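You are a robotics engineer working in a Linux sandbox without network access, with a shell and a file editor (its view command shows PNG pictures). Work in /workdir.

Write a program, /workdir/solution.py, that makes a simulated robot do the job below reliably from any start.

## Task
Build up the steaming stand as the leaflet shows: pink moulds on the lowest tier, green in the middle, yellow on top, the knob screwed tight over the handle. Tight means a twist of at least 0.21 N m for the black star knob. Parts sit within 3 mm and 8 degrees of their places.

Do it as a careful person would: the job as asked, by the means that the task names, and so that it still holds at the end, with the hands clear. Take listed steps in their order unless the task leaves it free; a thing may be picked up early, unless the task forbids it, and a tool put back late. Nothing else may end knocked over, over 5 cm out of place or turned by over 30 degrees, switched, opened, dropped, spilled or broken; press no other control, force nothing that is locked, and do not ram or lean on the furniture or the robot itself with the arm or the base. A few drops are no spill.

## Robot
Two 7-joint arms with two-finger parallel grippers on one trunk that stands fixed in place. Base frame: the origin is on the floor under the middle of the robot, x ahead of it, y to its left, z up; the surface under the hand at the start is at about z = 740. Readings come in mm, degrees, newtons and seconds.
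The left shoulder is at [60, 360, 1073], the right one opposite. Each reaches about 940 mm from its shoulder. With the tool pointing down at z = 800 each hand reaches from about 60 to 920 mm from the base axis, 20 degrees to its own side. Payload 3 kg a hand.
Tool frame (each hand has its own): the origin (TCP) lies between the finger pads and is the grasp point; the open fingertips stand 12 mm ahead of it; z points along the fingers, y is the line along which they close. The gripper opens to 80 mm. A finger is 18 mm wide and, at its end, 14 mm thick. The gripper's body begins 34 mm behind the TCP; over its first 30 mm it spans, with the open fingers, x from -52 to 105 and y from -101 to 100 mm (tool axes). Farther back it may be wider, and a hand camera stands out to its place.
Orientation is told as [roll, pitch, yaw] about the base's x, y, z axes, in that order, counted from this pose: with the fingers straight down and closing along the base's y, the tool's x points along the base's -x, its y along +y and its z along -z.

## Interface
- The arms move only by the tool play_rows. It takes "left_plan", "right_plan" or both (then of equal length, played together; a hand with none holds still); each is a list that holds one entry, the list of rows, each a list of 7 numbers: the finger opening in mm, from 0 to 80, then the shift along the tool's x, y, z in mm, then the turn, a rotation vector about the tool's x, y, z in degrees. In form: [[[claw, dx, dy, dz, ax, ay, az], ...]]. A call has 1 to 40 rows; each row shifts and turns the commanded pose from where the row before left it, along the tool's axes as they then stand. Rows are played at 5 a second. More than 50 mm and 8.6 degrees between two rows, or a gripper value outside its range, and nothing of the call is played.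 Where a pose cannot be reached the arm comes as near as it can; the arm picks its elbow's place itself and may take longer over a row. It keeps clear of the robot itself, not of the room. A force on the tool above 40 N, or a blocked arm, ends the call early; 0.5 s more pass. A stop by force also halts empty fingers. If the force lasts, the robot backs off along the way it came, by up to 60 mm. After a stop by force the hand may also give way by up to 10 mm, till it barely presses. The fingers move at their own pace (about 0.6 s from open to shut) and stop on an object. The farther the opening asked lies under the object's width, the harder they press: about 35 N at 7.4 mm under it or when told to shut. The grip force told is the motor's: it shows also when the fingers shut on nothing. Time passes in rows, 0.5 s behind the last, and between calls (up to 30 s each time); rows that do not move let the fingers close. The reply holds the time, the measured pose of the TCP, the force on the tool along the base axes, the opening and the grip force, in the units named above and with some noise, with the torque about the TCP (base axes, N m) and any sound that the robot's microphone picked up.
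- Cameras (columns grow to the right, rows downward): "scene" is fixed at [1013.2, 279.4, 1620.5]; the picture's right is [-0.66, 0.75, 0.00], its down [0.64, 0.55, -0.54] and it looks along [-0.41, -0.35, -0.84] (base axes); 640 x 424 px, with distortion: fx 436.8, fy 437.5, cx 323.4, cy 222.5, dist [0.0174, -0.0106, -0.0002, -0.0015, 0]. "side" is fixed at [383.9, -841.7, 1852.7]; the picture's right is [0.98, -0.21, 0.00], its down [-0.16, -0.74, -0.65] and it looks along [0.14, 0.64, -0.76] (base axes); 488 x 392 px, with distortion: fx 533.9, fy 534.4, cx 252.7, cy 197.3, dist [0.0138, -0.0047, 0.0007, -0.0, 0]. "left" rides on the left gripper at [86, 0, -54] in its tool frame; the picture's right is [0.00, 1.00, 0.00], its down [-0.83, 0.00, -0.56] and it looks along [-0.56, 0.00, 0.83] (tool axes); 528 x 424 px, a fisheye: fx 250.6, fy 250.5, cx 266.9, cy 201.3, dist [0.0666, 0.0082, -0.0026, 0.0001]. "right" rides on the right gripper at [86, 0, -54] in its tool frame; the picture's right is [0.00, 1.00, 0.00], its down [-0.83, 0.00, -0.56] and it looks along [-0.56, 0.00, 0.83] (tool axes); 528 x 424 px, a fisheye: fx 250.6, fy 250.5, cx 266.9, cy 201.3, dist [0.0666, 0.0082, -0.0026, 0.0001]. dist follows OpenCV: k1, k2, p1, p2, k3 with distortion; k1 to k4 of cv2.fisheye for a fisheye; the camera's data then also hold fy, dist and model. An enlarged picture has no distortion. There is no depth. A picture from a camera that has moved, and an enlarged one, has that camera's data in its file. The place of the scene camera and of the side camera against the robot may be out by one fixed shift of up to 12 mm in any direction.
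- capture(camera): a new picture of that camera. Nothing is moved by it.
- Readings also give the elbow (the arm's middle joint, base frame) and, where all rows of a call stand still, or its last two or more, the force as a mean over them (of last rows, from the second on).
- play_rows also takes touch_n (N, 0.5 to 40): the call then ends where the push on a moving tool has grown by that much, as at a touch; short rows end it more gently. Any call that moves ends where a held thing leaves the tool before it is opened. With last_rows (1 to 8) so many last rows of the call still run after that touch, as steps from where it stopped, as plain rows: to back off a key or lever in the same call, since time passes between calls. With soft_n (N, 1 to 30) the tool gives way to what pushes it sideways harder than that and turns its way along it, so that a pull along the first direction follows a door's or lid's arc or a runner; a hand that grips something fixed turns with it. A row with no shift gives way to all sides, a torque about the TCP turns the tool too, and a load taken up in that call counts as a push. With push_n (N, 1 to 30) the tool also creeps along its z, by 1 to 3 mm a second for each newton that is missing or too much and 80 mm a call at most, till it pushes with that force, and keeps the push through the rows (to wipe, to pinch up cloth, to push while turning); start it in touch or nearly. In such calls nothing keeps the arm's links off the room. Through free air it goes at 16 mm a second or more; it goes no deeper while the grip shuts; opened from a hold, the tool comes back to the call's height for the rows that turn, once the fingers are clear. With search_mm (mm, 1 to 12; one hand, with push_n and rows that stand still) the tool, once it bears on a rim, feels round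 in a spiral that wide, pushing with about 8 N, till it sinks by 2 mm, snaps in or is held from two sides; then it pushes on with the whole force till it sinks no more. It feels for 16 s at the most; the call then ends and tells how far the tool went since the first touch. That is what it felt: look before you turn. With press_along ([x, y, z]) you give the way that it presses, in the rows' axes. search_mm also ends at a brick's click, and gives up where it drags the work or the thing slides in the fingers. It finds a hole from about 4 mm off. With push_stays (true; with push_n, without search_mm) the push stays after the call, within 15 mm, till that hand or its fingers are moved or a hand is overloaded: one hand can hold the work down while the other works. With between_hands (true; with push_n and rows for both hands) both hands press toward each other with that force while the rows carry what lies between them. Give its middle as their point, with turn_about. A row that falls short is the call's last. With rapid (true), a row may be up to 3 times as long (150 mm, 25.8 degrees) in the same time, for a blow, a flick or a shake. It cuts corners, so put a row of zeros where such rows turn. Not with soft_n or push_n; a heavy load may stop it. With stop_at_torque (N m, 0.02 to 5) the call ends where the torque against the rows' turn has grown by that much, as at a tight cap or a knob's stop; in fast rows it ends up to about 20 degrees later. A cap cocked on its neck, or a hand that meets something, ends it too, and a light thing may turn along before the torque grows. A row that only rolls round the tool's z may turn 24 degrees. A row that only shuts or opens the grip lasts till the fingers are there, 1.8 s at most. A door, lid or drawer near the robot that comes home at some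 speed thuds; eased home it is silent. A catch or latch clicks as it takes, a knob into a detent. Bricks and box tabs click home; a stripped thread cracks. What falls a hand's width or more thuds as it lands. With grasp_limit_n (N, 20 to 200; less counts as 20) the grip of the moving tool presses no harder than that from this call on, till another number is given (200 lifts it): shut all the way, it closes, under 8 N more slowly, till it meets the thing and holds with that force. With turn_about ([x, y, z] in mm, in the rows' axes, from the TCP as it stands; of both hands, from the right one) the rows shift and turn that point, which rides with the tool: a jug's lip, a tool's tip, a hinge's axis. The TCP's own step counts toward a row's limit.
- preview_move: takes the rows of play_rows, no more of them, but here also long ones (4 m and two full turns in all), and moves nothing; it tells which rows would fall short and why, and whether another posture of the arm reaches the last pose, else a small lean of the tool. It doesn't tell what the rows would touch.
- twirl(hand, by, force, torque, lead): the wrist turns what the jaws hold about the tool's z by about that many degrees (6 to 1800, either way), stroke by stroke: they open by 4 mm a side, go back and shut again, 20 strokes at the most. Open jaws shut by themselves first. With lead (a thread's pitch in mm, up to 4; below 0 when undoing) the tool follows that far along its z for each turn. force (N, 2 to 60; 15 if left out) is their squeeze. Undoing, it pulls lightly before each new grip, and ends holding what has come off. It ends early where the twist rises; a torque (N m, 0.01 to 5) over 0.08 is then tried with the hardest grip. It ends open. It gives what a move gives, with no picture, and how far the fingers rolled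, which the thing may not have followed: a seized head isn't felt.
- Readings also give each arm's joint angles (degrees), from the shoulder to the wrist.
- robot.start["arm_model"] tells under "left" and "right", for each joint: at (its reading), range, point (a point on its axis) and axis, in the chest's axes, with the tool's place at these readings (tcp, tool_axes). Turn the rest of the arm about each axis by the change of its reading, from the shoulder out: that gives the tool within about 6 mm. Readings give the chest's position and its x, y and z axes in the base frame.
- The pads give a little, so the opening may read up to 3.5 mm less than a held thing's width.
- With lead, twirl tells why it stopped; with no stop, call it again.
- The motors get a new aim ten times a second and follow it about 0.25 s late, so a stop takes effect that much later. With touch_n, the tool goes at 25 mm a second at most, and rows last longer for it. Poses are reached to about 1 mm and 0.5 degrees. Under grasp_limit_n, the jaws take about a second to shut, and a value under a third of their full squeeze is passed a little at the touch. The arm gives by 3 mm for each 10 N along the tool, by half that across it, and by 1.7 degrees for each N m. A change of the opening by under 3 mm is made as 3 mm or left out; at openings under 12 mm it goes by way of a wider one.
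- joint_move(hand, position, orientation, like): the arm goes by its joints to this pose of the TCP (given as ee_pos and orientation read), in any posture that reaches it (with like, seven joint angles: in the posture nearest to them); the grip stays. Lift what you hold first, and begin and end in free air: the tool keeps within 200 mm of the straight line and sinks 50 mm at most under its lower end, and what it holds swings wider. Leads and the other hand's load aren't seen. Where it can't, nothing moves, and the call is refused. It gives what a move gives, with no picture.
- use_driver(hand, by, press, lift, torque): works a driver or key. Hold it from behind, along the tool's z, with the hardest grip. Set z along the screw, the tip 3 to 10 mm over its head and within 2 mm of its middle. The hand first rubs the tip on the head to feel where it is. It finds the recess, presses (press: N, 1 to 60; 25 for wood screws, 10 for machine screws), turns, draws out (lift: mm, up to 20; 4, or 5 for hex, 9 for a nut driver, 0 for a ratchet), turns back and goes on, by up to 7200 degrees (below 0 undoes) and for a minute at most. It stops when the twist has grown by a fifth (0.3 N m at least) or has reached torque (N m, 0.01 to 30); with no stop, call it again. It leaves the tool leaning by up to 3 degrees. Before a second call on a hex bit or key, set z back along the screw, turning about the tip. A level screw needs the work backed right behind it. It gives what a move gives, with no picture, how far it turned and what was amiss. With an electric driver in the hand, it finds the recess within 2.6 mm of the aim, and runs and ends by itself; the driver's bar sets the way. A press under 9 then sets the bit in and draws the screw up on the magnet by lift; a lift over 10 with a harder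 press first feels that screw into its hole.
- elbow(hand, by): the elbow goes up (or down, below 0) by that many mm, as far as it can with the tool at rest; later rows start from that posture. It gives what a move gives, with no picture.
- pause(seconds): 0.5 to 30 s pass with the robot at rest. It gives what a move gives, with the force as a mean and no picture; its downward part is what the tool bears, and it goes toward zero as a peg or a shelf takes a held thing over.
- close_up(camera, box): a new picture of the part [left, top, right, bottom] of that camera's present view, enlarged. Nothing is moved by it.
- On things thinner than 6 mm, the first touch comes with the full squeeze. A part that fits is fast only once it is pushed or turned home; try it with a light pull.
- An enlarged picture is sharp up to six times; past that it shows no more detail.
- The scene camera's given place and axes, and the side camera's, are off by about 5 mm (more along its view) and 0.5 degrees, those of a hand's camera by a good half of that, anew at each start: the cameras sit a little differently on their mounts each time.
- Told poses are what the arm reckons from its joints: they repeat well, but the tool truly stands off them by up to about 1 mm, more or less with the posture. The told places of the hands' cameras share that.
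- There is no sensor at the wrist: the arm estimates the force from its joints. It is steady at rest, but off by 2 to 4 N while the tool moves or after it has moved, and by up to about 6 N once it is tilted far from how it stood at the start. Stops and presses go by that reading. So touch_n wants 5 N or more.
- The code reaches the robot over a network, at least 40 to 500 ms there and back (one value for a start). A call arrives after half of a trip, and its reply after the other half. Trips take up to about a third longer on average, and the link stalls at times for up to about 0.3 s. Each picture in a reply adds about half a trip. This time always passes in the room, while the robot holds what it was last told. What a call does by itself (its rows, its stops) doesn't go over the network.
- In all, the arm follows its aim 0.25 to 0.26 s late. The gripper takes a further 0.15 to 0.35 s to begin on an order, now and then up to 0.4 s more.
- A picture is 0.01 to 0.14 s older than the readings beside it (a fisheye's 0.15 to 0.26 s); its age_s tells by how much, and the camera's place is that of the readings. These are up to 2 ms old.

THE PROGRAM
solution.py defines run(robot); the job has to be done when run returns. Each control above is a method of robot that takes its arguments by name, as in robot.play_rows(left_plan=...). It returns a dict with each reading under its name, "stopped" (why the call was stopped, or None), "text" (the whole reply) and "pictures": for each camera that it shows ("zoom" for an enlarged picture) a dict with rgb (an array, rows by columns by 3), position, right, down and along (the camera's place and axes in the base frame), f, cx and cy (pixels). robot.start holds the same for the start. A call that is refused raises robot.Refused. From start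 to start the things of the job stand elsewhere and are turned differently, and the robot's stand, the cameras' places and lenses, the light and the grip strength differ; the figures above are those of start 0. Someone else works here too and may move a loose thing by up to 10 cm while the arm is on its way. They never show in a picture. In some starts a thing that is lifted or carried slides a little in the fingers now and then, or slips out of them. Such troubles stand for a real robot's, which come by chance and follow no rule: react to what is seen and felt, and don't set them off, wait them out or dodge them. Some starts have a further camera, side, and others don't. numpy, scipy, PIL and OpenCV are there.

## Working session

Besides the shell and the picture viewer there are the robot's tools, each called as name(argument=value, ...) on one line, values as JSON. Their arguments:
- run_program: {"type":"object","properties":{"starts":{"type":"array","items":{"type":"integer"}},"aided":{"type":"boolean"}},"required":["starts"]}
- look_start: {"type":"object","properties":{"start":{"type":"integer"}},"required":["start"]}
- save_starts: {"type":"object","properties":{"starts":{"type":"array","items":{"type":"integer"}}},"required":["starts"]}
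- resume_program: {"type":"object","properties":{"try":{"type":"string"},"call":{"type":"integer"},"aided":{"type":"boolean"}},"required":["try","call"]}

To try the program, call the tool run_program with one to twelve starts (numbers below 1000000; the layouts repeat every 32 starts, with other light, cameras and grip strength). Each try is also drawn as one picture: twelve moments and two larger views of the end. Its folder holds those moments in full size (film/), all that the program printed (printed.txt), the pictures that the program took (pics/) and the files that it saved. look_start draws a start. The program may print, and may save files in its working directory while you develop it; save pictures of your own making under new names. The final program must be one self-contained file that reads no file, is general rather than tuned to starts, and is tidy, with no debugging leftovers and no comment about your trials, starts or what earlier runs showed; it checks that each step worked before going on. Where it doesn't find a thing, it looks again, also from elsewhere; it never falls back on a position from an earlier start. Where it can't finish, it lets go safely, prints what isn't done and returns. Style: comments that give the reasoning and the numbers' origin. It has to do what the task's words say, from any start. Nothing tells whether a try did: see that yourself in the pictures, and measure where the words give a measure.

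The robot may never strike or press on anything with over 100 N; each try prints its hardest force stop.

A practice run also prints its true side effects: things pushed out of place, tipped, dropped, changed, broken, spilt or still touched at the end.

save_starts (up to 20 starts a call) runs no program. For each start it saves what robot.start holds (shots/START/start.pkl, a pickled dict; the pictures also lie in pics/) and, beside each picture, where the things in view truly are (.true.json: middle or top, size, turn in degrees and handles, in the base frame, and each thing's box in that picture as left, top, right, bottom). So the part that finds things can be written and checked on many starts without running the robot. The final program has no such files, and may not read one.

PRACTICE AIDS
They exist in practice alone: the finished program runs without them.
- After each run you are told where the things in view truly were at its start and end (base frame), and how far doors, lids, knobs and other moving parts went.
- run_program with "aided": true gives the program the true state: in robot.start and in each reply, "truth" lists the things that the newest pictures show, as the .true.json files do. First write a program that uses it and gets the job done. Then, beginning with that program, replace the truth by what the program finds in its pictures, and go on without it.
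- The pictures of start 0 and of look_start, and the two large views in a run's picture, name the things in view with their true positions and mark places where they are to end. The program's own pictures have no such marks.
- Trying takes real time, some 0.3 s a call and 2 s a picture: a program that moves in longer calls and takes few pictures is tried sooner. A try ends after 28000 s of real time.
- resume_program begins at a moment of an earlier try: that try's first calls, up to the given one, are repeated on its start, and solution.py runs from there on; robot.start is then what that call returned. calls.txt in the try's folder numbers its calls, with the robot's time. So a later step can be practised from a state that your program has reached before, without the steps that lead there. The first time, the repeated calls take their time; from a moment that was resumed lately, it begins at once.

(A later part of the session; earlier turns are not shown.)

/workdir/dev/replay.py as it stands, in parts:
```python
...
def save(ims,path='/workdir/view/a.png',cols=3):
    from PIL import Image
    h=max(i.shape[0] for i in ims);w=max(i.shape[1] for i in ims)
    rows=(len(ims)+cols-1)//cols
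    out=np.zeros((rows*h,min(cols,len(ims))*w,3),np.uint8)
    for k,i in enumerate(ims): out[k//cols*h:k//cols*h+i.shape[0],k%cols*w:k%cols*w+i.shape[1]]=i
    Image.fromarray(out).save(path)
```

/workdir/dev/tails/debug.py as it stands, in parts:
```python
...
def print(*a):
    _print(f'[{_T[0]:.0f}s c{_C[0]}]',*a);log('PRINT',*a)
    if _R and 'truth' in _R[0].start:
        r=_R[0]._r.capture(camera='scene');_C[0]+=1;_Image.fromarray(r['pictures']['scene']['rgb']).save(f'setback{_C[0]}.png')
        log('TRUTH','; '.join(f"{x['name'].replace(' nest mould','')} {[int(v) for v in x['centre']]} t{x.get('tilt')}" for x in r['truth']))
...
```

```bash
cd /workdir; sed -n 1120,1365p solution.py
```

```text
class Job:
    def __init__(self, robot):
        self.robot = robot
        self.hands = [Hand(robot, "right"), Hand(robot, "left")]
        # The post with its foot, its fixed tier, then each part as it is put on. Until the stand
        # is found, they are kept at the origin.
        self.stand = [Thing("post", np.array([0, 0, TABLE])), Thing("tier", np.array([0, 0, TABLE + LOWEST_TIER]))]
        self.loose = []     # the parts that lie about
        self.span = None    # of the parts on the table: least y, greatest y, greatest x
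        self.aside = 0.0    # the shift by which the stand has been set aside
        self.tried = []     # the grips that were chosen since a part last went on: side and held part
        self.doubted = []   # the loose parts that no grip could take since then
        self.setbacks = 0   # since then
        self.thread = 0.0   # degrees that the knob on the post has still to turn before it bears
        self.tight = False

    # ----- What is known of the table -----

    def needed(self):
        """How many of each part are still off the stand."""
        return Counter(LEAFLET) - Counter(thing.key for thing in self.stand[2:])

    def missing(self):
        """How many of each part are still to be found. One that no grip can take may well be something else."""
        return self.needed() - Counter(thing.key for thing in self.loose if thing not in self.doubted)

    def in_order(self):
        """Whether no part is on the stand without all those that the leaflet puts on before it."""
        return [thing.key for thing in self.stand[2:]] == LEAFLET[:len(self.stand) - 2]

    def forget(self, thing):
        (self.loose if thing in self.loose else self.stand).remove(thing)

    def from_post(self, thing):
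        return np.hypot(*(thing.at - self.stand[0].at)[:2])

    def others(self, *but):
        return [thing for thing in self.stand + self.loose if thing not in but]

    def obstacles(self, *but):
        rows = [thing.cylinders() for thing in self.others(*but)]
        if self.span is None:  # until the table is surveyed, anything low may be anywhere
            return np.vstack(rows + [[600, 0, 2000, TABLE, TABLE + 70]])
        # Other people's things stand around the parts' patch; a cylinder this wide acts as a wall.
        right, left, far, wide = *self.span, 1e4
        return np.vstack(rows + [[600, right - 110 - wide, wide, TABLE, TABLE + 40],
                                 [600, left + 85 + wide, wide, TABLE, TABLE + 70],
                                 [far + 90 + wide, 0, wide, TABLE, TABLE + 120]])

    def top(self):
        """The highest tier so far, with the moulds in it."""
        first = max(k for k, thing in enumerate(self.stand) if thing.kind == "tier")
        return [thing for thing in self.stand[first:] if thing.kind in ("tier", "mould")]

    def follow(self, part, seen):
        """Moves the stand to where one of its parts is now seen."""
        pivot, shift, angle = part.at, (seen.at - part.at) * (1, 1, 0), wrap(seen.yaw - part.yaw)
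        # Only the fixed tier tells the post's turn well: a loose one has 7 degrees of play on it,
        # and the post's own top is too small. Their small turns are not passed on.
        if part is self.stand[1] or np.linalg.norm(shift) > 5 or abs(angle) > 7:
            turning = self.stand
        else:
            turning = self.top() if part.kind == "tier" else []
        for thing in self.stand:
            moved, = shifted([thing], pivot, shift, turn(z=angle * (thing in turning)))
            thing.at, thing.axes = moved.at, moved.axes

    # ----- Looking -----

    def use(self, hand):
        """Clears the way for this hand by sending the other to rest."""
        for other in self.hands:
            if other is not hand and np.linalg.norm(other.pose[:3] - other.rest[:3]) > 20:
                self.park(other)

    def park(self, hand):
        if not hand.go(hand.rest[None], np.zeros(1), self.obstacles()):
            hand.reset()

    def refresh(self, hand):
        """Gives the arm its usual posture again, which creeps with each loop that the hand makes."""
        with suppress(Blocked):
            self.park(hand)
        hand.reset()

    def go(self, hand, poses, marks, then):
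        """Travels to the best of the marked poses, if need be with a fresh posture; False if there is no way."""
        if hand.go(poses, marks, self.obstacles(), then):
            return True
        if not np.isfinite(marks).any():
            return False
        self.refresh(hand)
        return hand.go(poses, marks, self.obstacles(), then)

    def face(self, hand, point, distance=330, yaw=None, tilt=25, sight=25):
        """Turns the hand's camera on the point. A sight of 25 degrees is the middle of what the fingers leave free."""
        self.use(hand)
        yaw = hand.pose[3] if yaw is None else yaw
        return hand.face(np.array(point, float), distance, self.obstacles(), yaw, tilt, sight)

    def around(self, point, distance, reach):
        """The shapes within reach of the point, seen from four sides."""
        tilt = -15 if point[2] > TABLE + 40 else 0  # on the stand, from low enough to see under a tier
        # The hand on the point's side goes first, unless the other is much nearer.
        for hand in sorted(self.hands, key=lambda h: 0.5 * np.linalg.norm(h.pose[:2] - point[:2]) - h.sign * point[1]):
            yaws, views = 180 - hand.sign * np.array([-45, 45, 135, 225]), []
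            for yaw in yaws[::1 if abs(yaws[0] - hand.pose[3]) < 135 else -1]:
                if self.face(hand, point, distance, yaw, tilt, sight=48):
                    views.append(hand.look(point + reach * np.vstack([np.eye(3), -np.eye(3)])))
            if len(views) > 2:
                self.refresh(hand)
                return Shapes(views, point, reach)
        raise Blocked("neither camera can be brought to look from all sides")

    def locate(self, point, colour):
        """The mould of that colour that lies near the point, however it lies; or None."""
        return self.around(point, 250, 80).search(colour, self.others())

    def views(self, near=None):
        """Pictures of the table from above, one place after another; with near, the nearest first."""
        places = [(820, -170), (480, -190), (480, 170), (820, 170), (650, 300), (400, 0), (650, -350), (860, 0),
                  (650, 0), (330, -300), (330, 300), (820, -380), (820, 330)]
        if near is not None:
            places = sorted([tuple(near[:2])] + places, key=lambda place: np.linalg.norm(place - near[:2]))
        # Each further search looks from a little elsewhere, and from another side.
        aside = turn(z=137 * self.setbacks) @ (50 * (self.setbacks > 1), 0, 0)
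        for x, y in places:
            for hand in sorted(self.hands, key=lambda hand: -hand.sign * y):
                yaw = 180 - hand.sign * np.interp(x, (500, 750), (30, 190)) + aside[1]
                if self.face(hand, aside + (x, y, TABLE), yaw=yaw):
                    yield hand.look()
                    break

    def review(self, view):
        """Brings up to date what is known of the loose parts in this picture."""
        for thing in [thing for thing in self.loose if not thing.astray]:
            others, ray = self.others(thing), view.eye - thing.at
            if np.hypot(*ray[:2]) < ray[2] and view.shows(view.outline([thing])[0], others).mean() > 0.9:
                found = find_near(view, thing, 8, others)
                if found:
                    thing.at, thing.axes = found.at, found.axes
                elif tinted(view, thing, others) < 0.5:
                    self.loose.remove(thing)
        threaded = next((key for key in self.needed() if key[0] != "mould"), None)
        if self.setbacks and threaded in self.missing():
            self.recount(view, self.seats(*threaded)[0])
        for (kind, colour), count in self.missing().items():
            self.loose += spot(view, kind, colour, count, self.others(), self.setbacks > 0)

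    def recount(self, view, seat):
        """Looks whether the next part for the post is on it already, where a step that went wrong may have left it."""
        ray = view.eye - seat.at
        if np.hypot(*ray[:2]) > 0.8 * ray[2]:
            return
        view = view.hand.look(np.vstack([circle(95, self.top()[0].at[2], 12, seat.at),
                                         self.stand[0].points([[0, 0, STUD_TOP + 30]])]))
        # A tier or the handle may also hang on the post's shoulder, the knob anywhere on its thread.
        for height in (0, 4, THREAD) if seat.kind == "knob" else (0, TABLE + POST_TOP - seat.at[2]):
            found = find_near(view, seat.moved(seat.at + (0, 0, height)), 4, self.others())
            if found and self.from_post(found) < 2.8:
                (self.stand if seat.kind == "knob" or not height else self.loose).append(found)
                return

    def survey(self, near=None):
        """Looks about until every part that is off the stand is known."""
        decoys = []
        for view in self.views(near):
            self.review(view)
            # A mould that has fallen may lie on its side or on its head.
            for colour in COLOURS if self.setbacks else ():
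                for middle in patches(view, colour, TABLE + 20, 24, 0.3, self.others() + decoys,
                                      self.missing()["mould", colour]):
                    found = self.locate(middle, colour)
                    (self.loose if found else decoys).append(found or lying(colour, middle, (0, 0, 1)))
            if not self.missing():
                break
        rows = np.vstack([thing.at for thing in self.others()])
        span = rows[:, 1].min(), rows[:, 1].max(), rows[:, 0].max()
        self.span = span if self.span is None else (min(span[0], self.span[0]), *np.maximum(span, self.span)[1:])

    def fit_stand(self, view, top, others=()):
        """Fits the top tier with its moulds. These have a millimetre of play, and a loose tier rocks."""
        rock = 0 if self.top()[0] is self.stand[1] else 2
        found = fit(view, top, (4, 4, 0, rock, rock, 4), others, play=1.2)
        if found.match < SURE["stand"] and len(top) > 1:
            # With moulds out of their places, the steel between them still tells; a little less surely.
            bare = fit(view, top[:1], (4, 4, 0, rock, rock, 4), [*others, *top[1:]], play=1.2)
            if bare.match - 0.1 > found.match:
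                return Fit(bare.things + top[1:], bare.match - 0.1, found.sight)
        return found

    def see_stand(self, views, more=()):
        """Finds the top tier close to where it was last seen, behind the further things that may hide it."""
        top = self.top()
        for reach, turns in ((0, [0]), (12, range(-24, 25, 4))):
            for view in views:
                found = self.fit_stand(view, sweep(view, top, reach, turns), self.others(*top) + list(more))
                if found.sight > 0.15 and found.match > SURE["stand"]:
                    return self.follow(top[0], found.thing)
        raise Blocked("the stand is no longer where it was seen")

    def search_stand(self, view):
        """Looks for the stand anywhere in the picture; False if it is not there."""
        top, best = self.top(), Fit([])
        for middle in patches(view, None, (TABLE + top[0].at[2]) / 2, 60, 0.4, [], 4):
            guess = shifted(top, top[0].at, (middle - top[0].at) * (1, 1, 0), np.eye(3))
            found = self.fit_stand(view, sweep(view, guess, 60, range(-44, 45, 4)))
            best = max(best, found, key=lambda each: each.match * each.sight)
        if best.match < 0.42:
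            return False
        # Shifted by one ring, half of the outline still fits; so most of it has to be in sight.
        found = self.fit_stand(view.hand.look(circle(100, top[0].at[2] + 10, 12, best.thing.at)), best.things)
        # Where it was last seen a poorer match will do, as moulds that are astray may cover it.
        unmoved = np.linalg.norm(found.thing.at - top[0].at) < 10
        if found.sight < 0.65 or found.match < SURE["stand"] - 0.17 * unmoved:
            return False
        self.follow(top[0], found.thing)
        return True

    def find_stand(self):
        if not any(map(self.search_stand, self.views(self.stand[0].at if self.stand[0].at[0] else None))):
            raise Blocked("the stand cannot be found")

    def inspect(self):
        """Finds anew which moulds sit in their rings, and how others lie near the stand; False if any has left."""
        middle = np.r_[self.stand[0].at[:2], max(self.top()[0].at[2] - 20, TABLE + 30)]
        shapes = self.around(middle, 310, 135)
        try:
            self.see_stand(shapes.views[::-1])
        except Blocked:
            if not self.setbacks:  # after a setback it has just been found from above, where less of it is hidden
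                raise
        self.loose = [thing for thing in self.loose if not thing.astray or self.from_post(thing) > 100]
        tiers, count = dict(zip(COLOURS, [part for part in self.stand if part.kind == "tier"])), len(self.stand)
        for colour in COLOURS[::-1]:  # from the top down, as each tier hides part of the next
            for at in tiers[colour].points(SEATS) if colour in tiers else ():
                self.stand = [part for part in self.stand if part.colour != colour or np.linalg.norm(part.at - at) > 30]
                seat = Thing("mould", at, colour=colour)
                if shapes.seated(seat, self.others()):
                    self.stand.insert(self.stand.index(tiers[colour]) + 1, seat)
            while self.missing()["mould", colour] and (found := shapes.search(colour, self.others())):
                self.loose.append(found)
        return len(self.stand) >= count
```

```bash
cd /workdir; sed -n 1545,1956p solution.py; cat dev/t_reinspect.py
```

```text
                return
        raise Blocked(f"there is no room to put down the {hand.held.name}")

    # ----- Putting on -----

    def seat_mould(self, hand, seat):
        """Brings the held mould just over its ring, measuring both anew before each move, and lets it in."""
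        tier = self.top()[0]
        ring = (seat.at - tier.at) @ tier.axes
        self.approach(hand, hand.held, seat, 10, 45)
        for _ in range(5):
            view = hand.look(np.vstack([circle(80, tier.at[2], 12, tier.at),
                                        hand.carried().points(circle(36, MOULD_H, 12))]))
            self.see_held(hand, view)
            self.see_stand([view], [hand.carried()])
            seat.at = tier.points(ring)
            off = hand.carried().at - seat.at
            pose = hand.nearest(hand.poses_for(hand.held, seat, 10))
            # The foot has a millimetre of play in the ring.
            if off[2] < MOULD_FOOT + 4 and np.hypot(*off[:2]) < 1.1:
                break
            hand.move(raised(pose, MOULD_FOOT + 1), touch_n=TOUCH)
        else:
            raise Blocked(f"the {seat.name} cannot be brought over its ring")
        # The held mould's rounded rim makes it seem 0.7 mm lower than it is. It is let go a
        # millimetre above its seat, unless it has to press a tipped tier back level.
        tipped = tier is not self.stand[1] and len(self.top()) == 2
        hand.move(raised(pose, LANDING), touch_n=TOUCH)
        # The joints lag by 0.4 mm at random, so making up for all of the last lag would overshoot.
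        lag = hand.pose - raised(pose, LANDING)
        hand.move(raised(pose, -0.7 if tipped else 0.4) + 0.4 * lag, step=GENTLE, touch_n=TOUCH)
        self.release(hand)
        view = hand.look(circle(95, tier.at[2] + 10, 12, tier.at))
        self.see_stand([view], [seat])
        self.stand.append(seat.moved(tier.points(ring)))
        if not all(seems_seated(view, mould, self.others(mould)) for mould in self.top()[1:]):
            raise Blocked(f"a {seat.name} does not seem to sit in its ring")

    def see_post(self, hand):
        post = self.stand[0]
        view = hand.look(np.vstack([circle(12, post.at[2] + z, 8, post.at) for z in (POST_TOP, STUD_TOP)]))
        # The two hands' cameras may disagree by 5 mm.
        starts = [post], sweep(view, [post], 9, [0])
        found = best_of(fit(view, start, (4, 4, 0, 0, 0, 4), self.others(post)) for start in starts)
        if found.match < SURE["post"]:
            raise Blocked("the post is no longer where it was seen")
        self.follow(post, found.thing)

    def line_up(self, hand):
        """Brings the held part's hole just over the stud; returns the pose that has it in its place."""
        kind, post = hand.held.kind, self.stand[0]
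        grasp, seat = GRASPS[kind], self.seats(kind, "")[0]
        above = TABLE + STUD_TOP + 12 - seat.at[2]
        poses = hand.poses_for(hand.held, seat, grasp.seat_period)
        # First the hand stands aside, so that its camera sees the stud through a ring or past the part.
        aside = raised(poses, above)
        for pose in aside:
            eye = pose[:3] + tool_axes(pose) @ hand.eye
            windows = hand.carried(pose).points(grasp.windows)
            ray = windows[np.linalg.norm(windows - eye, axis=1).argmin()] - eye
            pose[:2] += post.at[:2] - (eye + ray * (TABLE + STUD_TOP - eye[2]) / ray[2])[:2]
        marks = np.minimum(*(hand.rate(these, grasp.opening, self.obstacles()) for these in (poses, aside)))
        if not self.go(hand, aside, marks - 0.01 * np.abs(poses[:, 3] - hand.pose[3]), poses):
            raise Blocked(f"the {hand.side} arm finds no way to the post with the {kind}")
        self.see_held(hand)
        self.see_post(hand)
        pose = hand.nearest(hand.poses_for(hand.held, self.seats(kind, "")[0], grasp.seat_period))
        hand.move(raised(pose, above), raised(pose, above - 8))
        return pose

    def lower(self, hand, stop, enough):
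        """Takes the held part down over the post to `stop` above its place, or at least to `enough`."""
        for _ in range(3):
            pose = self.line_up(hand)
            # The holes leave half a millimetre of play. Where the part comes to bear on the stud or on
            # the post's shoulder instead, it is rubbed there in growing circles until it drops in.
            for radius in (0, 0.7, 1.3, 1.9):
                if radius:
                    hand.rub(radius)
                hand.move(raised(pose, stop), touch_n=TOUCH)
                if hand.pose[2] < pose[2] + enough:
                    return
            hand.move(raised(hand.pose, TABLE + STUD_TOP + 12 - hand.carried().at[2]))
        raise Blocked(f"the {hand.held.name} does not go down the post")

    def confirm(self, hand, part):
        """Looks whether the part that was just let go sits at its height on the post."""
        seat = self.seats(part.kind, "")[0].moved(axes=turn(z=part.yaw))
        view = hand.look(seat.points(1.2 * OUTLINES[part.kind][:, :3]))
        # The knob's lobes may stand anyhow after the screwing.
        starts = [seat.moved(axes=turn(z=part.yaw + angle)) for angle in ((0, 15, 30) if part.kind == "knob" else (0,))]
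        found = best_of(fit(view, [start], (4, 4, 4, 2, 2, 8), self.others()) for start in starts)
        if found.match < SURE[part.kind] or found.thing.at[2] > seat.at[2] + 2.8:
            raise Blocked(f"the {part.name} does not sit on the post")
        self.stand.append(seat.moved(np.r_[found.thing.at[:2], seat.at[2]], turn(z=found.thing.yaw)))

    def slide_on(self, hand):
        """Puts the held tier or handle on the square post."""
        self.lower(hand, LANDING, 8)  # it may have slid 5 mm down in the fingers
        hand.move(raised(hand.pose, -2 * LANDING), step=GENTLE, touch_n=TOUCH)
        self.confirm(hand, self.release(hand, TABLE + STUD_TOP + 30 - hand.pose[2]))

    def wrench(self, hand, angle, push):
        """Gives the knob a slow, firm turn, to 16 degrees past where it resists; returns the twist that those took."""
        room, past = hand.roll_room()[int(angle < 0)], np.copysign(16, angle)
        pressing = dict(push_n=push, push_stays=True)
        hand.move(np.r_[hand.pose[:3], hand.pose[3] + np.sign(angle) * max(abs(angle) + 45 - room, 0), 0])
        hand.grip(0)
        if abs(hand.width - GRASPS["knob"].width) > 4:
            raise Blocked("the knob is no longer between the fingers")
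        resists = hand.play(np.vstack([still(3), rolls(angle, 5)]), stop_at_torque=0.3, **pressing)
        if resists:  # from here the twist changes by 0.014 N m a degree
            hand.play(still(4), **pressing)
            twist = hand.mean_twist(past, **pressing)
        hand.ease()
        hand.grip(GRASPS["knob"].opening)
        if not resists:
            return 0.0
        # The same roll with open fingers tells how much of that reading was the wrist's own friction.
        hand.play(rolls(-past))
        free = hand.mean_twist(past)
        return twist - free

    def let_be(self, hand):
        """Counts the held knob as part of the stand, so that nothing tries to lift it off its thread."""
        self.stand.append(hand.carried())
        hand.held = None

    def screw_down(self, hand):
        """Screws the held knob, which is on its thread, down until it is tight."""
        self.let_be(hand)
        # The quick strokes stop short, because they would jolt the stand once the knob bears.
        for _ in range(5):
            if self.thread > 60:
                self.thread -= hand.twirl(min(self.thread - 45, 1000))
        hand.grip(GRASPS["knob"].opening)
        # These slow strokes are enough for the whole thread, should the quick ones have slipped.
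        if not any(self.wrench(hand, 110, PUSH) > TIGHT for _ in range(22)):
            raise Blocked("the knob does not get tight")
        hand.move(raised(hand.pose, 40))
        self.confirm(hand, self.stand.pop())
        self.tight = True

    # ----- Putting right -----

    def unscrew(self, hand):
        """Turns the held knob off its thread."""
        in_hand, self.tight = hand.held, False
        self.let_be(hand)
        hand.grip(GRASPS["knob"].opening)
        if not any(self.wrench(hand, -60, UNDOING_PUSH) == 0 for _ in range(5)):
            raise Blocked("the knob does not come loose")
        for _ in range(5):
            self.thread += hand.twirl(-1000)
            if abs(hand.width - GRASPS["knob"].width) < 4:  # it ends holding what has come off
                hand.grip(0)
                self.stand.pop()
                hand.held = in_hand
                return
        raise Blocked("the knob does not come off")

    def relay(self, thing):
        """Moves the thing to a roomy place on the table within reach of both hands; False if it cannot be taken."""
        mounted = thing in self.stand
        plan = self.choose([thing], self.free_places(thing), rough=not mounted)
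        if not plan:
            return False
        _, place, hand, held = plan
        self.pick(hand, thing, held)
        if mounted and thing.kind == "knob":
            self.unscrew(hand)
        if self.from_post(thing) < STUD_R:
            hand.move(raised(hand.pose, TABLE + STUD_TOP + 12 - hand.carried().at[2]))
        if mounted and thing.kind == "knob":  # it topples from its narrow collar unless it is set down squarely
            self.see_held(hand)
        self.set_down(hand, [place] + self.free_places(thing))
        self.tried.pop()
        return True

    def make_way(self, thing):
        """Sets the stand aside if it is the stand that keeps the arms from the thing, and if that helps."""
        ways, stand = grips(thing.kind, rough=True), np.vstack([part.cylinders() for part in self.stand])
        if self.stand[-1].kind == "handle" or np.isfinite(self.best_hand(thing, ways, stand)[1]):
            return False
        plans = []
        for shift in circle(ASIDE, 0, 16) - self.aside:
            moved = stand + np.r_[shift, 0, 0]
            in_the_way = [other for other in self.loose if apart(other.cylinders(), moved) < 5]
            obstacles = np.vstack([moved, self.obstacles(thing, *in_the_way, *self.stand)])
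            plans.append((self.best_hand(thing, ways, obstacles)[1] - 4 * len(in_the_way), shift, in_the_way))
        mark, shift, in_the_way = max(plans, key=lambda plan: plan[0])
        if not np.isfinite(mark) or not all(self.relay(other) for other in in_the_way):
            return False
        self.carry_stand(shift)
        return True

    def carry_stand(self, shift):
        """Lifts the stand a little by the top of its post, and sets it down that far away."""
        post, grasp, ways = self.stand[0], GRASPS["post"], grips("post")
        hand, held = self.best_hand(post, ways, self.obstacles(post))[0], ways[0][0]
        self.use(hand)
        hand.claw = grasp.opening
        self.approach(hand, held, post, grasp.period, HOVER, post)
        self.see_post(hand)
        pose = hand.nearest(hand.poses_for(held, post, grasp.period))
        self.clasp(hand, post, pose, POST - 4.5)
        goal = pose + np.r_[shift, 0, 0]
        hand.travel([raised(pose, 2 * LANDING), raised(goal, 2 * LANDING)])
        hand.move(goal, step=GENTLE)
        hand.grip(grasp.opening)
        hand.move(raised(goal, HOVER))
        self.aside += shift
        self.follow(post, post.moved(post.at + shift))
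        self.see_post(hand)

    def reach_for(self, mould):
        """Travels above the best grip on a mould that lies anyhow; returns the hand and that pose, or None."""
        floors = [part.at[2] + RING_H for part in self.stand if part.kind == "tier" and self.from_post(mould) < 100]
        floor, plans = max([TABLE] + [z for z in floors if z < mould.waist[2]]), []
        for hand in self.hands:
            poses = np.array([[*mould.waist, yaw, tilt] for yaw in hand.yaws(7) for tilt in TILTS])
            axes = tool_axes(poses)
            poses[:, 2] = np.maximum(poses[:, 2], floor + 2.5 + 9 * np.abs(axes[:, 2, ::2]).sum(1))
            poses[:, :3] -= 3 * axes[..., 2]
            # The fingers should shut across the mould's axis, and a tilt that the hand can take should right it.
            x, y, z = (mould.axes[:, 2] @ axes).T
            askew, upright = np.degrees([np.arcsin(np.abs(y).clip(0, 1)), np.arctan2(x, -z)])
            marks = hand.rate(poses, GRASPS["mould"].opening, self.obstacles(mould)) - 0.7 * askew.clip(0, 35)
            marks -= 0.4 * (np.abs(upright - upright.clip(TILTS[0], TILTS[-1])) - 15).clip(0)
            plans.append((hand, poses, self.varied(marks)))
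        for hand, poses, marks in sorted(plans, key=lambda plan: -plan[2].max()):
            if np.isfinite(marks.max()):
                self.use(hand)
                hand.claw = GRASPS["mould"].opening
                if self.go(hand, raised(poses, HOVER), marks, poses):
                    return hand, poses[np.abs(raised(poses, HOVER) - hand.pose).sum(1).argmin()]
        return None

    def right(self, stray):
        """Puts a mould that is astray on the table, as upright as it can; False if it cannot be taken.

        From its head, that takes two goes.
        """
        self.loose.remove(stray)
        mould = self.locate(stray.waist, stray.colour)
        if not mould:
            raise Blocked(f"the {stray.name} is no longer where it was seen")
        self.loose.append(mould)
        plan = mould.astray and self.reach_for(mould)
        if not plan:
            return not mould.astray
        hand, pose = plan
        self.clasp(hand, mould, pose, MOULD_H - 4.5)
        self.forget(mould)
        hand.hold(mould)
        if mould.waist[2] < self.top()[0].at[2] and self.from_post(mould) < 125:  # out from under the rings first
            outward = (mould.at - self.stand[0].at)[:2] * (125 / self.from_post(mould) - 1)
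            hand.move(hand.pose + np.r_[outward, 4, 0, 0], touch_n=TOUCH)
        # Taken across its axis, the mould has turned square to the fingers. It is put down as if it
        # were an upright one that stood on its lowest point.
        axis = hand.held.axes[:, 2] * (1, hand.width < 1.8 * MOULD_R, 1)
        hand.held = lying(mould.colour, hand.held.waist, axis / np.linalg.norm(axis))
        pose = np.r_[np.zeros(4), np.clip(np.degrees(np.arctan2(axis[0], -axis[2])), TILTS[0], TILTS[-1])]
        bottom, back = hand.carried(pose).cylinders()[:, 3].min(), tool_axes(pose).T
        hand.held = hand.held.moved(back @ (0, 0, bottom), back)
        self.set_down(hand, self.free_places(hand.carried()))
        self.loose[-1] = lying(mould.colour, self.loose[-1].waist, (1, 0, 0))  # astray until it is seen standing
        if self.from_post(mould) < 100:
            self.inspect()
        return True

    # ----- The whole job -----

    def fetch(self, kind, colour):
        """Takes a part of that kind in a grip that can put it on; returns the hand and the seat."""
        things = [thing for thing in self.loose if thing.key == (kind, colour)]
        if not things:
            raise Blocked(f"no {Thing(kind, np.zeros(3), colour=colour).name} can be found")
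        plan = self.choose(things, self.seats(kind, colour))
        if not plan:
            # Bring the part to a better place or, failing that, a neighbour that is in the way.
            neighbours = [other for other in self.loose if 0 < np.linalg.norm(other.at - things[0].at) < 160]
            if any(self.relay(thing) for thing in things + neighbours):
                things = [thing for thing in self.loose if thing.key == (kind, colour)]
                plan = self.choose(things, self.seats(kind, colour))
        if not plan:
            self.doubted += things
            raise Blocked(f"no grip can put the {things[0].name} on")
        thing, seat, hand, held = plan
        self.pick(hand, thing, held)
        return hand, seat

    def crowded(self, thing):
        """Whether the thing lies on the stand, or where the palm or the arm cannot get at it once that has grown."""
        if self.from_post(thing) <= 100:
            return self.from_post(thing) > STUD_R
        level = COLOURS.index(thing.colour) if thing.colour else 1 if thing.kind == "tier" else 2
        tier = self.stand[1].moved(self.stand[1].at + (0, 0, level * HUB_H))
        grown = [self.stand[0], tier] + [Thing("mould", at) for at in tier.points(SEATS)]
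        return self.best_hand(thing, grips(thing.kind), np.vstack([part.cylinders() for part in grown]))[1] < 11

    def put_on(self, kind, colour):
        for thing in list(self.loose):
            if thing in self.loose and self.crowded(thing) and not self.relay(thing) and self.make_way(thing):
                self.relay(thing)
        hand, seat = self.fetch(kind, colour)
        if kind == "mould":
            self.seat_mould(hand, seat)
        elif kind == "knob":
            self.lower(hand, 0, THREAD + 4)
            self.thread, self.tight = 360 * TURNS, False
            self.screw_down(hand)
        else:
            self.slide_on(hand)

    def advance(self):
        """Takes the next step: puts right what has gone wrong, from the top down, or else goes on with the leaflet."""
        last = self.stand[-1]
        strays = [thing for thing in self.loose if thing.astray and (self.in_order() or thing.waist[2] > last.at[2])]
        if strays:
            # Where the fingers find no room round any of them, a neighbour has to come off first.
            neighbours = [mould for mould in self.top()[1:]
                          if any(np.linalg.norm(mould.at - stray.at) < 95 for stray in strays)]
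            if not (any(map(self.right, sorted(strays, key=lambda thing: -thing.waist[2])))
                    or any(map(self.relay, neighbours))):
                raise Blocked(f"no grip can take the {strays[0].name} from where it lies")
            return
        if not self.in_order():
            if not self.relay(last):
                raise Blocked(f"no grip can take the {last.name} off again")
        elif self.needed():
            self.put_on(*LEAFLET[len(self.stand) - 2])
        else:  # the knob is on, but the screwing was cut short
            plan = self.choose([last], [last])
            if not plan:
                raise Blocked("no grip can turn the knob")
            self.pick(plan[2], last, plan[3])
            self.screw_down(plan[2])
        # A full tier is checked before it is covered, and so is one that has just been uncovered.
        if (len(self.top()) == 5 or last.kind == "tier" and last not in self.stand) and not self.inspect():
            raise Blocked("a mould has left its ring")

    def free_hands(self):
        """Lifts the hands above the post, and puts down what they hold."""
        for hand in self.hands:
            if not hand.held and hand.claw == 0:
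                hand.grip(min(hand.width + 16, 80))
            if hand.pose[2] < TABLE + STUD_TOP + 50:
                hand.move(np.r_[hand.pose[:2], TABLE + STUD_TOP + 60, hand.pose[3:]])
            if hand.held:
                self.search_stand(hand.look())
                self.set_down(hand, self.free_places(hand.carried()))
            hand.claw = 80.0
        if self.setbacks in (2, 4):  # an awkward posture may be to blame
            for hand in self.hands:
                self.refresh(hand)

    def take_stock(self):
        """Finds the stand and every part that is not yet on it."""
        if self.setbacks or not any(self.search_stand(View(hand.lens, hand)) for hand in self.hands):
            self.find_stand()
        for hand in self.hands[::-1]:
            if not hand.mount.any():
                self.calibrate(hand)
        if self.span:
            self.inspect()
        self.survey(self.stand[0].at if self.span else None)

    def build(self):
        """Puts on part after part; returns what stopped it for good, or None when all are on."""
        for _ in range(ATTEMPTS):
            try:
                if self.setbacks:
                    self.free_hands()
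                if self.setbacks or not self.span:
                    self.take_stock()
                if self.tight and not self.needed():
                    return None
                self.advance()
                self.setbacks, self.tried, self.doubted = 0, [], []
            except (Blocked, self.robot.Refused) as reason:
                print(f"Setback: {reason}.")
                self.setbacks += 1
                if self.setbacks > PATIENCE:
                    return reason
        return "parts keep coming off again"

    def leave(self):
        """Takes both hands, empty, clear of the stand."""
        for attempt in range(3):
            try:
                for hand in self.hands:
                    if hand.held and attempt:  # with no better place for it, it is let down where it is
                        hand.move(raised(hand.pose, TABLE - hand.carried().at[2]), touch_n=TOUCH)
                        self.release(hand)
                self.free_hands()
                for hand in self.hands:
                    self.park(hand)
                return
            except (Blocked, self.robot.Refused) as reason:
                print(f"Setback: {reason}.")


def run(robot):
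    job = Job(robot)
    reason = job.build()
    job.leave()
    if reason:
        left = [f"put on {count} x {' '.join(key[::-1]).strip()}" for key, count in job.needed().items()]
        print(f"Not done, because {reason}. Still to do: {', '.join(left + ['tighten the knob'] * (not job.tight))}.")
    else:
        print("Done: all parts are on the stand, and the knob is tight.")
import sys;sys.path.insert(0,'/workdir/dev')
from util import *
import core
def run(d,s,base):
    D=f'/workdir/runs/{d}_start{s}/pics/'
    N=sorted([f.split('/')[-1][:-5] for f in glob.glob(D+'*.json')],key=lambda n:int(n.split('_')[0]))
    def pic(n):
        j=json.load(open(D+n+'.json'));j={k:np.array(v) if isinstance(v,list) else v for k,v in j.items()};j['rgb']=np.array(Image.open(D+n+'.png').convert('RGB'));return j
    H=hands(s)
    for k,h in H.items(): h.brown=np.median(chroma(pic('000_'+k)['rgb'])[30:260,90:-90],axis=(0,1))
    def view(n,h,w):
        p=pic(n);A=np.stack([p[k] for k in('right','down','along')],1);h.axes=A@h.eye_axes.T;h.pose[:3]=p['position']-h.axes@h.eye-(0,0,h.bias);h.width=w
        return View(p,h)
    Z=[n for n in N if 'zoom' in n];tier=[t for t in truth(s%32) if t.kind=='tier' and t.at[2]>745][0]
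    first=[n for n in N if n[:3]!='000'];k=0
    cal=[n for n in Z[:9]][1:]
    for h,ns in((H['left'],cal[:4]),(H['right'],cal[4:])):
        S=[]
        for n in ns:
            v=view(n,h,80);f=fit(v,sweep(v,[tier],16,(-4,0,4)),(3,3,8,1,1,3),[]);S.append((v,f))
        if min(f.match for _,f in S)>0.55: h.mount,h.bias,dis=solve_mount(S,TABLE+LOWEST_TIER)
        else: print('  no calibration',h.side,[round(f.match,2) for _,f in S])
    # inspections: four zooms in a row whose cameras stand ~310 mm from the stand's middle
    def side(n):
        j=json.load(open(D+n+'.json'));return 480<j['f']<620 and j['position'][2]>900 and 270<np.linalg.norm(np.array(j['position'])-(base[0],base[1],840))<350 and int(n.split('_')[0])>30
    groups=[];cur=[]
    for n in N:
        if 'zoom' in n and side(n): cur.append(n)
        else:
            if len(cur)>=3: groups.append(cur[-4:])
            cur=[]
    if len(cur)>=3: groups.append(cur[-4:])
    return H,view,groups
def stand(base,yaw):
    A=turn(z=yaw);st=[Thing('post',np.r_[base,TABLE],A)]
    for k,c in enumerate(COLOURS):
        t=Thing('tier',np.r_[base,TABLE+LOWEST_TIER+k*HUB_H],A);st+=[t]+[Thing('mould',a,colour=c) for a in t.points(SEATS)]
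    return st
if __name__=='__main__':
    for d,s,base,yaw,hy in(('055',62,(650,43),-115,-26),('055',63,(722,9),-100,-101),('053',71,(656,63),-94,-5),('053',78,(591,-23),-91,88)):
        if len(sys.argv)>1 and str(s) not in sys.argv[1:]: continue
        H,view,groups=run(d,s,base);print(s,groups[-4:])
        for g in groups[-2:]:
            best=None
            for h in H.values():
                V=[view(n,h,60) for n in g];st=stand(base,yaw)+[Thing('handle',np.r_[base,906],turn(z=hy))]
                m=np.mean([fit(v,st[11:16],(4,4,0,2,2,4),st[:11]+st[16:],play=1.2).match for v in V])
                if best is None or m>best[0]: best=m,h,V
            m,h,V=best;print(' ',g,h.side,round(m,2))
            sh=Shapes(V,np.r_[base,840.],135)
            for seat in [t for t in st if t.kind=='mould'][::-1]:
                kn=[t for t in st if t is not seat];seat2=seat.moved()
                mould,share,votes=sh.fit(seat2,4,10,kn);off=mould.waist-seat.waist
                level=sh.fit(seat.moved(seat.at+(0,0,.7)),np.array([4,4,0]),0,kn)[2];gain=(votes-level)*1.7**2
                if off[2]>1.3 or mould.lean>7 or gain>40 or share<.7: print('    ',seat.colour,seat.at[:2].round(),'share %.2f lean %.1f'%(share,mould.lean),'off',off.round(1),'gain %.0f'%gain,'seated',sh.seated(seat2,kn))
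```

```bash
cd /workdir; ls runs | tail -30; ls runs/055_start62 | head; cat runs/055_start62/printed.txt | head -30; nproc; cat dev/util.py | head -60; ls runs/055_start62/film | head -20
```

```text
052_start1
052_start14
053_start49
053_start50
053_start51
053_start52
053_start53
053_start54
053_start55
053_start56
053_start57
053_start59
053_start71
053_start78
054_start56
054_start59
054_start71
054_start78
055_start58
055_start60
055_start61
055_start62
055_start63
055_start64
055_start65
055_start66
055_start67
055_start68
055_start85
055_start91
calls.txt
film
film.png
pics
printed.txt
solution.py
Setback: a green mould does not seem to sit in its ring.
Setback: a mould has left its ring.
Done: all parts are on the stand, and the knob is tight.
2
import sys,pickle,json,glob,time
sys.path.insert(0,'/workdir/dev')
from core import *
from PIL import Image
np.set_printoptions(suppress=True,precision=2,linewidth=170)
class FR: pass
def truth_world(T):
    out=[]
    for t in T:
        n=t['name'];at=np.r_[t['centre'][:2],TABLE]
        if 'mould' in n: out.append(Thing('mould',at,colour=n.split()[0]))
        elif 'tier' in n: out.append(Thing('tier',at,turn(z=t['yaw'])))
        elif 'base' in n: out+=[Thing('post',at,turn(z=t['yaw'])),Thing('tier',at+[0,0,LOWEST_TIER],turn(z=t['yaw']))]
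        elif 'handle' in n: out.append(Thing('handle',at,turn(z=t['yaw'])))
    return out
def truth(s): return truth_world(json.load(open(f'/workdir/shots/{s}/truth.json')))
def hands(s):
    r=FR();r.start=pickle.load(open(f'/workdir/shots/{s%32}/start.pkl','rb'))
    return {h:Hand(r,h) for h in ('left','right')}
def load(s):
    f=sorted(glob.glob(f'/workdir/runs/01[0-4]_start{s}/log.pkl'))[-1]
    log,am=pickle.load(open(f,'rb'));H=hands(s);out=[]
    for tag,side,pic,tool in log:
        h=H[side];h.pose[:3],h.axes,h.width=tool
        if tag=='start': h.brown=np.median(chroma(pic['rgb'])[30:260,90:-90],axis=(0,1))
        v=View(pic,h);v.tag=tag;out.append(v)
    return out,H
def draw(v,P,s=2,col=(255,0,0),im=None,gamma=0.75):
    if im is None:
        im=cv2.resize(v.rgb,None,fx=s,fy=s,interpolation=cv2.INTER_CUBIC);im=(255*(im/255.)**gamma).astype(np.uint8)
    if len(P):
      for u,w in v.project(np.array(P)):
        if abs(u)<3000 and abs(w)<3000: cv2.circle(im,(int(((u+.5)*s-.5)*8),int(((w+.5)*s-.5)*8)),8,col,-1,cv2.LINE_AA,3)
    return im
def mont(ims,cols,out='/workdir/view/a.png'):
    h=max(i.shape[0] for i in ims);w=max(i.shape[1] for i in ims);L=[]
    for i in ims:
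        if i.ndim==2: i=np.dstack([i]*3)
        c=np.zeros((h,w,3),np.uint8);c[:i.shape[0],:i.shape[1]]=i;L.append(c)
    while len(L)%cols: L.append(L[0]*0)
    Image.fromarray(np.vstack([np.hstack(L[k:k+cols]) for k in range(0,len(L),cols)])).save(out)
def label(im,t,y=14):
    cv2.putText(im,t,(4,y),0,0.5,(255,255,0),1,cv2.LINE_AA);return im
00_0s.png
01_49s.png
02_105s.png
03_153s.png
04_218s.png
05_314s.png
06_491s.png
07_685s.png
08_849s.png
09_997s.png
10_1249s.png
11_1436s.png
```

```bash
cd /workdir; time python3 dev/t_reinspect.py 2>&1 | head -70; cat dev/replay.py | head -60; tail -30 runs/055_start62/calls.txt | cut -c1-200
```

```text
62 [['490_zoom', '492_zoom', '494_zoom', '496_zoom'], ['516_zoom', '518_zoom', '520_zoom', '522_zoom'], ['597_zoom', '599_zoom', '601_zoom', '603_zoom'], ['610_zoom', '612_zoom', '614_zoom', '616_zoom']]
  ['597_zoom', '599_zoom', '601_zoom', '603_zoom'] right 0.65
     yellow [597.  24.] share 0.89 lean 0.2 off [-0.9  1.8 -0.1] gain 96 seated True
     yellow [631.  96.] share 0.97 lean 1.2 off [-0.3  0.7 -0.2] gain 65 seated True
     yellow [703.  62.] share 0.91 lean 2.1 off [-0.9  0.1  0.2] gain 67 seated True
     yellow [669. -10.] share 0.90 lean 1.4 off [-2.4  1.  -0.6] gain 154 seated True
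     green [597.  24.] share 0.87 lean 11.2 off [-2.5  8.6  4.4] gain 314 seated False
     green [703.  62.] share 0.90 lean 6.6 off [ 1.9 -1.5 -2.3] gain 143 seated True
     pink [597.  24.] share 0.89 lean 2.2 off [-1.1  0.4 -1.5] gain 64 seated True
     pink [703.  62.] share 0.84 lean 20.0 off [ 1.7  1.8 -7. ] gain 106 seated True
     pink [669. -10.] share 0.90 lean 6.3 off [-0.5 -0.9 -3.1] gain 66 seated True
  ['610_zoom', '612_zoom', '614_zoom', '616_zoom'] right 0.75
     yellow [597.  24.] share 0.97 lean 3.8 off [-0.7  0.9  1.4] gain 46 seated True
     yellow [631.  96.] share 0.92 lean 2.5 off [-2.  -2.   1.6] gain 84 seated True
     green [597.  24.] share 0.87 lean 8.0 off [-3.5  6.3  6.3] gain 234 seated False
     green [631.  96.] share 0.95 lean 7.7 off [1.1 2.1 1.6] gain 46 seated True
     green [703.  62.] share 0.96 lean 16.3 off [ 0.1 -4.  -7. ] gain 140 seated True
     green [669. -10.] share 0.87 lean 10.1 off [-4.6  0.1  3.3] gain 83 seated False
     pink [703.  62.] share 0.89 lean 5.6 off [-1.5  0.5 -2.4] gain 49 seated True
63 [['407_zoom', '409_zoom', '411_zoom'], ['439_zoom', '441_zoom', '444_zoom'], ['546_zoom', '548_zoom', '550_zoom'], ['562_zoom', '564_zoom', '566_zoom']]
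  ['546_zoom', '548_zoom', '550_zoom'] left 0.66
     yellow [676. -23.] share 0.90 lean 2.8 off [ 0.  -1.5  0.5] gain 85 seated True
     yellow [690.  55.] share 0.88 lean 1.8 off [-1.5  0.   0.4] gain 43 seated True
     yellow [768.  41.] share 0.86 lean 73.0 off [-3.7 -3.3 -3.7] gain 436 seated True
     yellow [754. -37.] share 0.92 lean 1.2 off [ 0.2 -1.3  0.5] gain 40 seated True
     green [676. -23.] share 0.98 lean 0.6 off [-0.6 -0.7 -0.2] gain 92 seated True
     green [690.  55.] share 0.94 lean 0.4 off [-1.3  1.   0. ] gain 52 seated True
     green [754. -37.] share 0.96 lean 1.0 off [-0.  -0.3  0.1] gain 69 seated True
     pink [676. -23.] share 0.93 lean 1.2 off [-1.6  0.2 -0.5] gain 90 seated True
     pink [754. -37.] share 0.91 lean 1.4 off [-0.2 -2.2 -0.7] gain 64 seated True
  ['562_zoom', '564_zoom', '566_zoom'] left 0.73
     yellow [676. -23.] share 0.99 lean 2.8 off [-1.2 -0.3  0.6] gain 73 seated True
     yellow [690.  55.] share 0.99 lean 0.3 off [-0.9 -0.4  0.1] gain 114 seated True
     yellow [768.  41.] share 0.98 lean 1.0 off [-0.3  0.2  0.3] gain 65 seated True
     yellow [754. -37.] share 0.98 lean 0.5 off [-0.7  0.4 -0.2] gain 81 seated True
     green [676. -23.] share 0.97 lean 1.3 off [-0.5 -0.4 -0.1] gain 47 seated True
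     green [690.  55.] share 0.98 lean 0.3 off [-0.2  0.1 -0.2] gain 95 seated True
     green [768.  41.] share 0.98 lean 1.6 off [0.  2.6 0.7] gain 44 seated True
     pink [690.  55.] share 0.98 lean 1.2 off [-0.9  0.7 -0.2] gain 46 seated True
     pink [754. -37.] share 0.86 lean 19.0 off [-4.9 -1.3  2.4] gain 22 seated True
71 [['347_zoom', '349_zoom', '351_zoom', '353_zoom'], ['378_zoom', '380_zoom', '382_zoom'], ['434_zoom', '436_zoom', '438_zoom', '440_zoom'], ['446_zoom', '448_zoom', '450_zoom', '453_zoom']]
  ['434_zoom', '436_zoom', '438_zoom', '440_zoom'] left 0.72
     yellow [619. 106.] share 0.86 lean 26.2 off [ 0.9 -0.2 -5. ] gain 128 seated True
     yellow [699. 100.] share 0.89 lean 0.1 off [1.5 1.5 0. ] gain 96 seated True
     yellow [693.  20.] share 0.77 lean 49.6 off [ 0.1  3.1 -5.1] gain 891 seated True
     green [613.  26.] share 0.97 lean 2.7 off [-0.6  0.9  0.1] gain 59 seated True
     green [619. 106.] share 0.98 lean 0.4 off [1.5 2.2 0.1] gain 106 seated True
     green [699. 100.] share 0.94 lean 0.9 off [ 3.2  3.  -0.3] gain 102 seated True
     green [693.  20.] share 0.84 lean 0.5 off [ 1.3  4.1 -0.1] gain 64 seated True
     pink [619. 106.] share 0.96 lean 0.2 off [ 1.1  1.3 -0.1] gain 81 seated True
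     pink [699. 100.] share 0.92 lean 2.7 off [ 2.2  3.1 -1.2] gain 67 seated True
  ['446_zoom', '448_zoom', '450_zoom', '453_zoom'] left 0.78
     yellow [613.  26.] share 0.97 lean 4.2 off [-1.4  0.5  0.9] gain 40 seated True
     yellow [699. 100.] share 0.96 lean 0.6 off [ 0.7 -0.2  0.3] gain 68 seated True
     yellow [693.  20.] share 0.92 lean 1.3 off [ 1.1  0.2 -0.7] gain 237 seated True
     green [619. 106.] share 0.98 lean 1.5 off [1.6 1.8 0. ] gain 81 seated True
     green [699. 100.] share 0.94 lean 0.5 off [ 3.2  3.  -0.3] gain 87 seated True
     green [693.  20.] share 0.83 lean 1.1 off [ 1.4  2.9 -0.6] gain 66 seated True
     pink [619. 106.] share 0.96 lean 0.5 off [ 1.7  1.7 -0.1] gain 66 seated True
     pink [699. 100.] share 0.93 lean 3.1 off [ 2.6  2.9 -1.3] gain 72 seated True
     pink [693.  20.] share 0.86 lean 1.1 off [ 1.5  1.1 -0.5] gain 43 seated True
  no calibration left [np.float64(0.14), np.float64(0.12), np.float64(0.15), np.float64(0.15)]
  no calibration right [np.float64(0.17), np.float64(0.13), np.float64(0.17), np.float64(0.11)]
78 [['259_zoom', '262_zoom', '264_zoom', '266_zoom'], ['388_zoom', '390_zoom', '393_zoom', '395_zoom']]
  ['259_zoom', '262_zoom', '264_zoom', '266_zoom'] left 0.31
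     yellow [550. -62.] share 0.00 lean 22.4 off [  1.1 -10.7 -41.4] gain 2326 seated False
     yellow [552.  18.] share 0.34 lean 20.4 off [  7.6  23.1 -20.3] gain 1306 seated False
     yellow [632.  16.] share 0.17 lean 23.8 off [  3.4   1.2 -37. ] gain 1989 seated False
     yellow [630. -64.] share 0.11 lean 22.6 off [  2.   -2.2 -37.3] gain 2027 seated False
     green [550. -62.] share 0.95 lean 1.5 off [-0.1 -2.  -0.7] gain 124 seated True
import sys,pickle,numpy as np,cv2
sys.path.insert(0,'/workdir/dev')
from core import *
import core
np.set_printoptions(suppress=True,precision=2,linewidth=170)
class H: pass
def replay(path):
    pic,tool,side,mount,bias,brown,things,spread,others,bearing=pickle.load(open(path,'rb'))
    h=H();h.side=side;h.mount=mount;h.bias=bias;h.brown=brown;h.pose=np.r_[tool[0],0,0];h.axes=tool[1];h.width=tool[2]
    v=View(pic,h)
    return v,[Thing(*t) for t in things],spread,[Thing(*t) for t in others],bearing
def over(v,things,others=None,scale=2,box=None,text='',pts=None):
    im=(255*(v.rgb/255.)**0.6).astype(np.uint8)
    im=cv2.resize(im,None,fx=scale,fy=scale,interpolation=cv2.INTER_CUBIC)
    P=v.outline(things,others)[0] if pts is None else pts
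    for u,w in (v.project(P)+0.5)*scale-0.5:
        if abs(u)<5000 and abs(w)<5000: cv2.circle(im,(int(u*8),int(w*8)),10,(0,255,255),-1,cv2.LINE_AA,3)
    if box is not None:
        l,t,r,b=[int(x*scale) for x in box];im=im[t:b,l:r].copy()
    cv2.putText(im,text,(4,18),0,0.55,(255,255,0),1,cv2.LINE_AA)
    return im
def save(ims,path='/workdir/view/a.png',cols=3):
    from PIL import Image
    h=max(i.shape[0] for i in ims);w=max(i.shape[1] for i in ims)
    rows=(len(ims)+cols-1)//cols
    out=np.zeros((rows*h,min(cols,len(ims))*w,3),np.uint8)
    for k,i in enumerate(ims): out[k//cols*h:k//cols*h+i.shape[0],k%cols*w:k%cols*w+i.shape[1]]=i
    Image.fromarray(out).save(path)
536 1360.3 s play_rows
537 1360.6 s close_up
538 1364.7 s play_rows
539 1365.0 s close_up
540 1368.8 s play_rows
541 1369.0 s close_up
542 1372.9 s play_rows
543 1373.2 s close_up
544 1377.8 s play_rows
545 1378.1 s close_up
546 1385.6 s play_rows
547 1392.4 s play_rows
548 1392.6 s capture
549 1393.7 s close_up
550 1398.3 s play_rows
551 1398.6 s close_up
552 1402.8 s play_rows
553 1403.1 s close_up
554 1407.3 s play_rows
555 1407.6 s close_up
556 1411.4 s play_rows
557 1411.6 s close_up
558 1417.1 s play_rows
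559 1418.9 s play_rows
560 1420.6 s joint_move
561 1426.8 s play_rows
562 1427.1 s capture
563 1429.8 s play_rows
564 1431.5 s play_rows
565 1436.3 s play_rows
real	0m40.473s
user	1m18.012s
sys	0m0.377s
```

```bash
cd /workdir; python3 - <<'EOF'
from PIL import Image
import numpy as np
D='runs/055_start62/pics/'
ims=[Image.open(D+f'{n}_zoom.png').convert('RGB') for n in (597,599,601,603,610,612,614,616)]
print([i.size for i in ims])
w=max(i.size[0] for i in ims);h=max(i.size[1] for i in ims)
out=Image.new('RGB',(4*w,2*h))
for k,i in enumerate(ims): out.paste(i,(k%4*w,k//4*h))
out.thumbnail((2000,2000));out.save('view/a.png')
EOF
```

```text
[(528, 528), (528, 528), (528, 528), (528, 528), (528, 528), (528, 528), (528, 528), (528, 528)]
```

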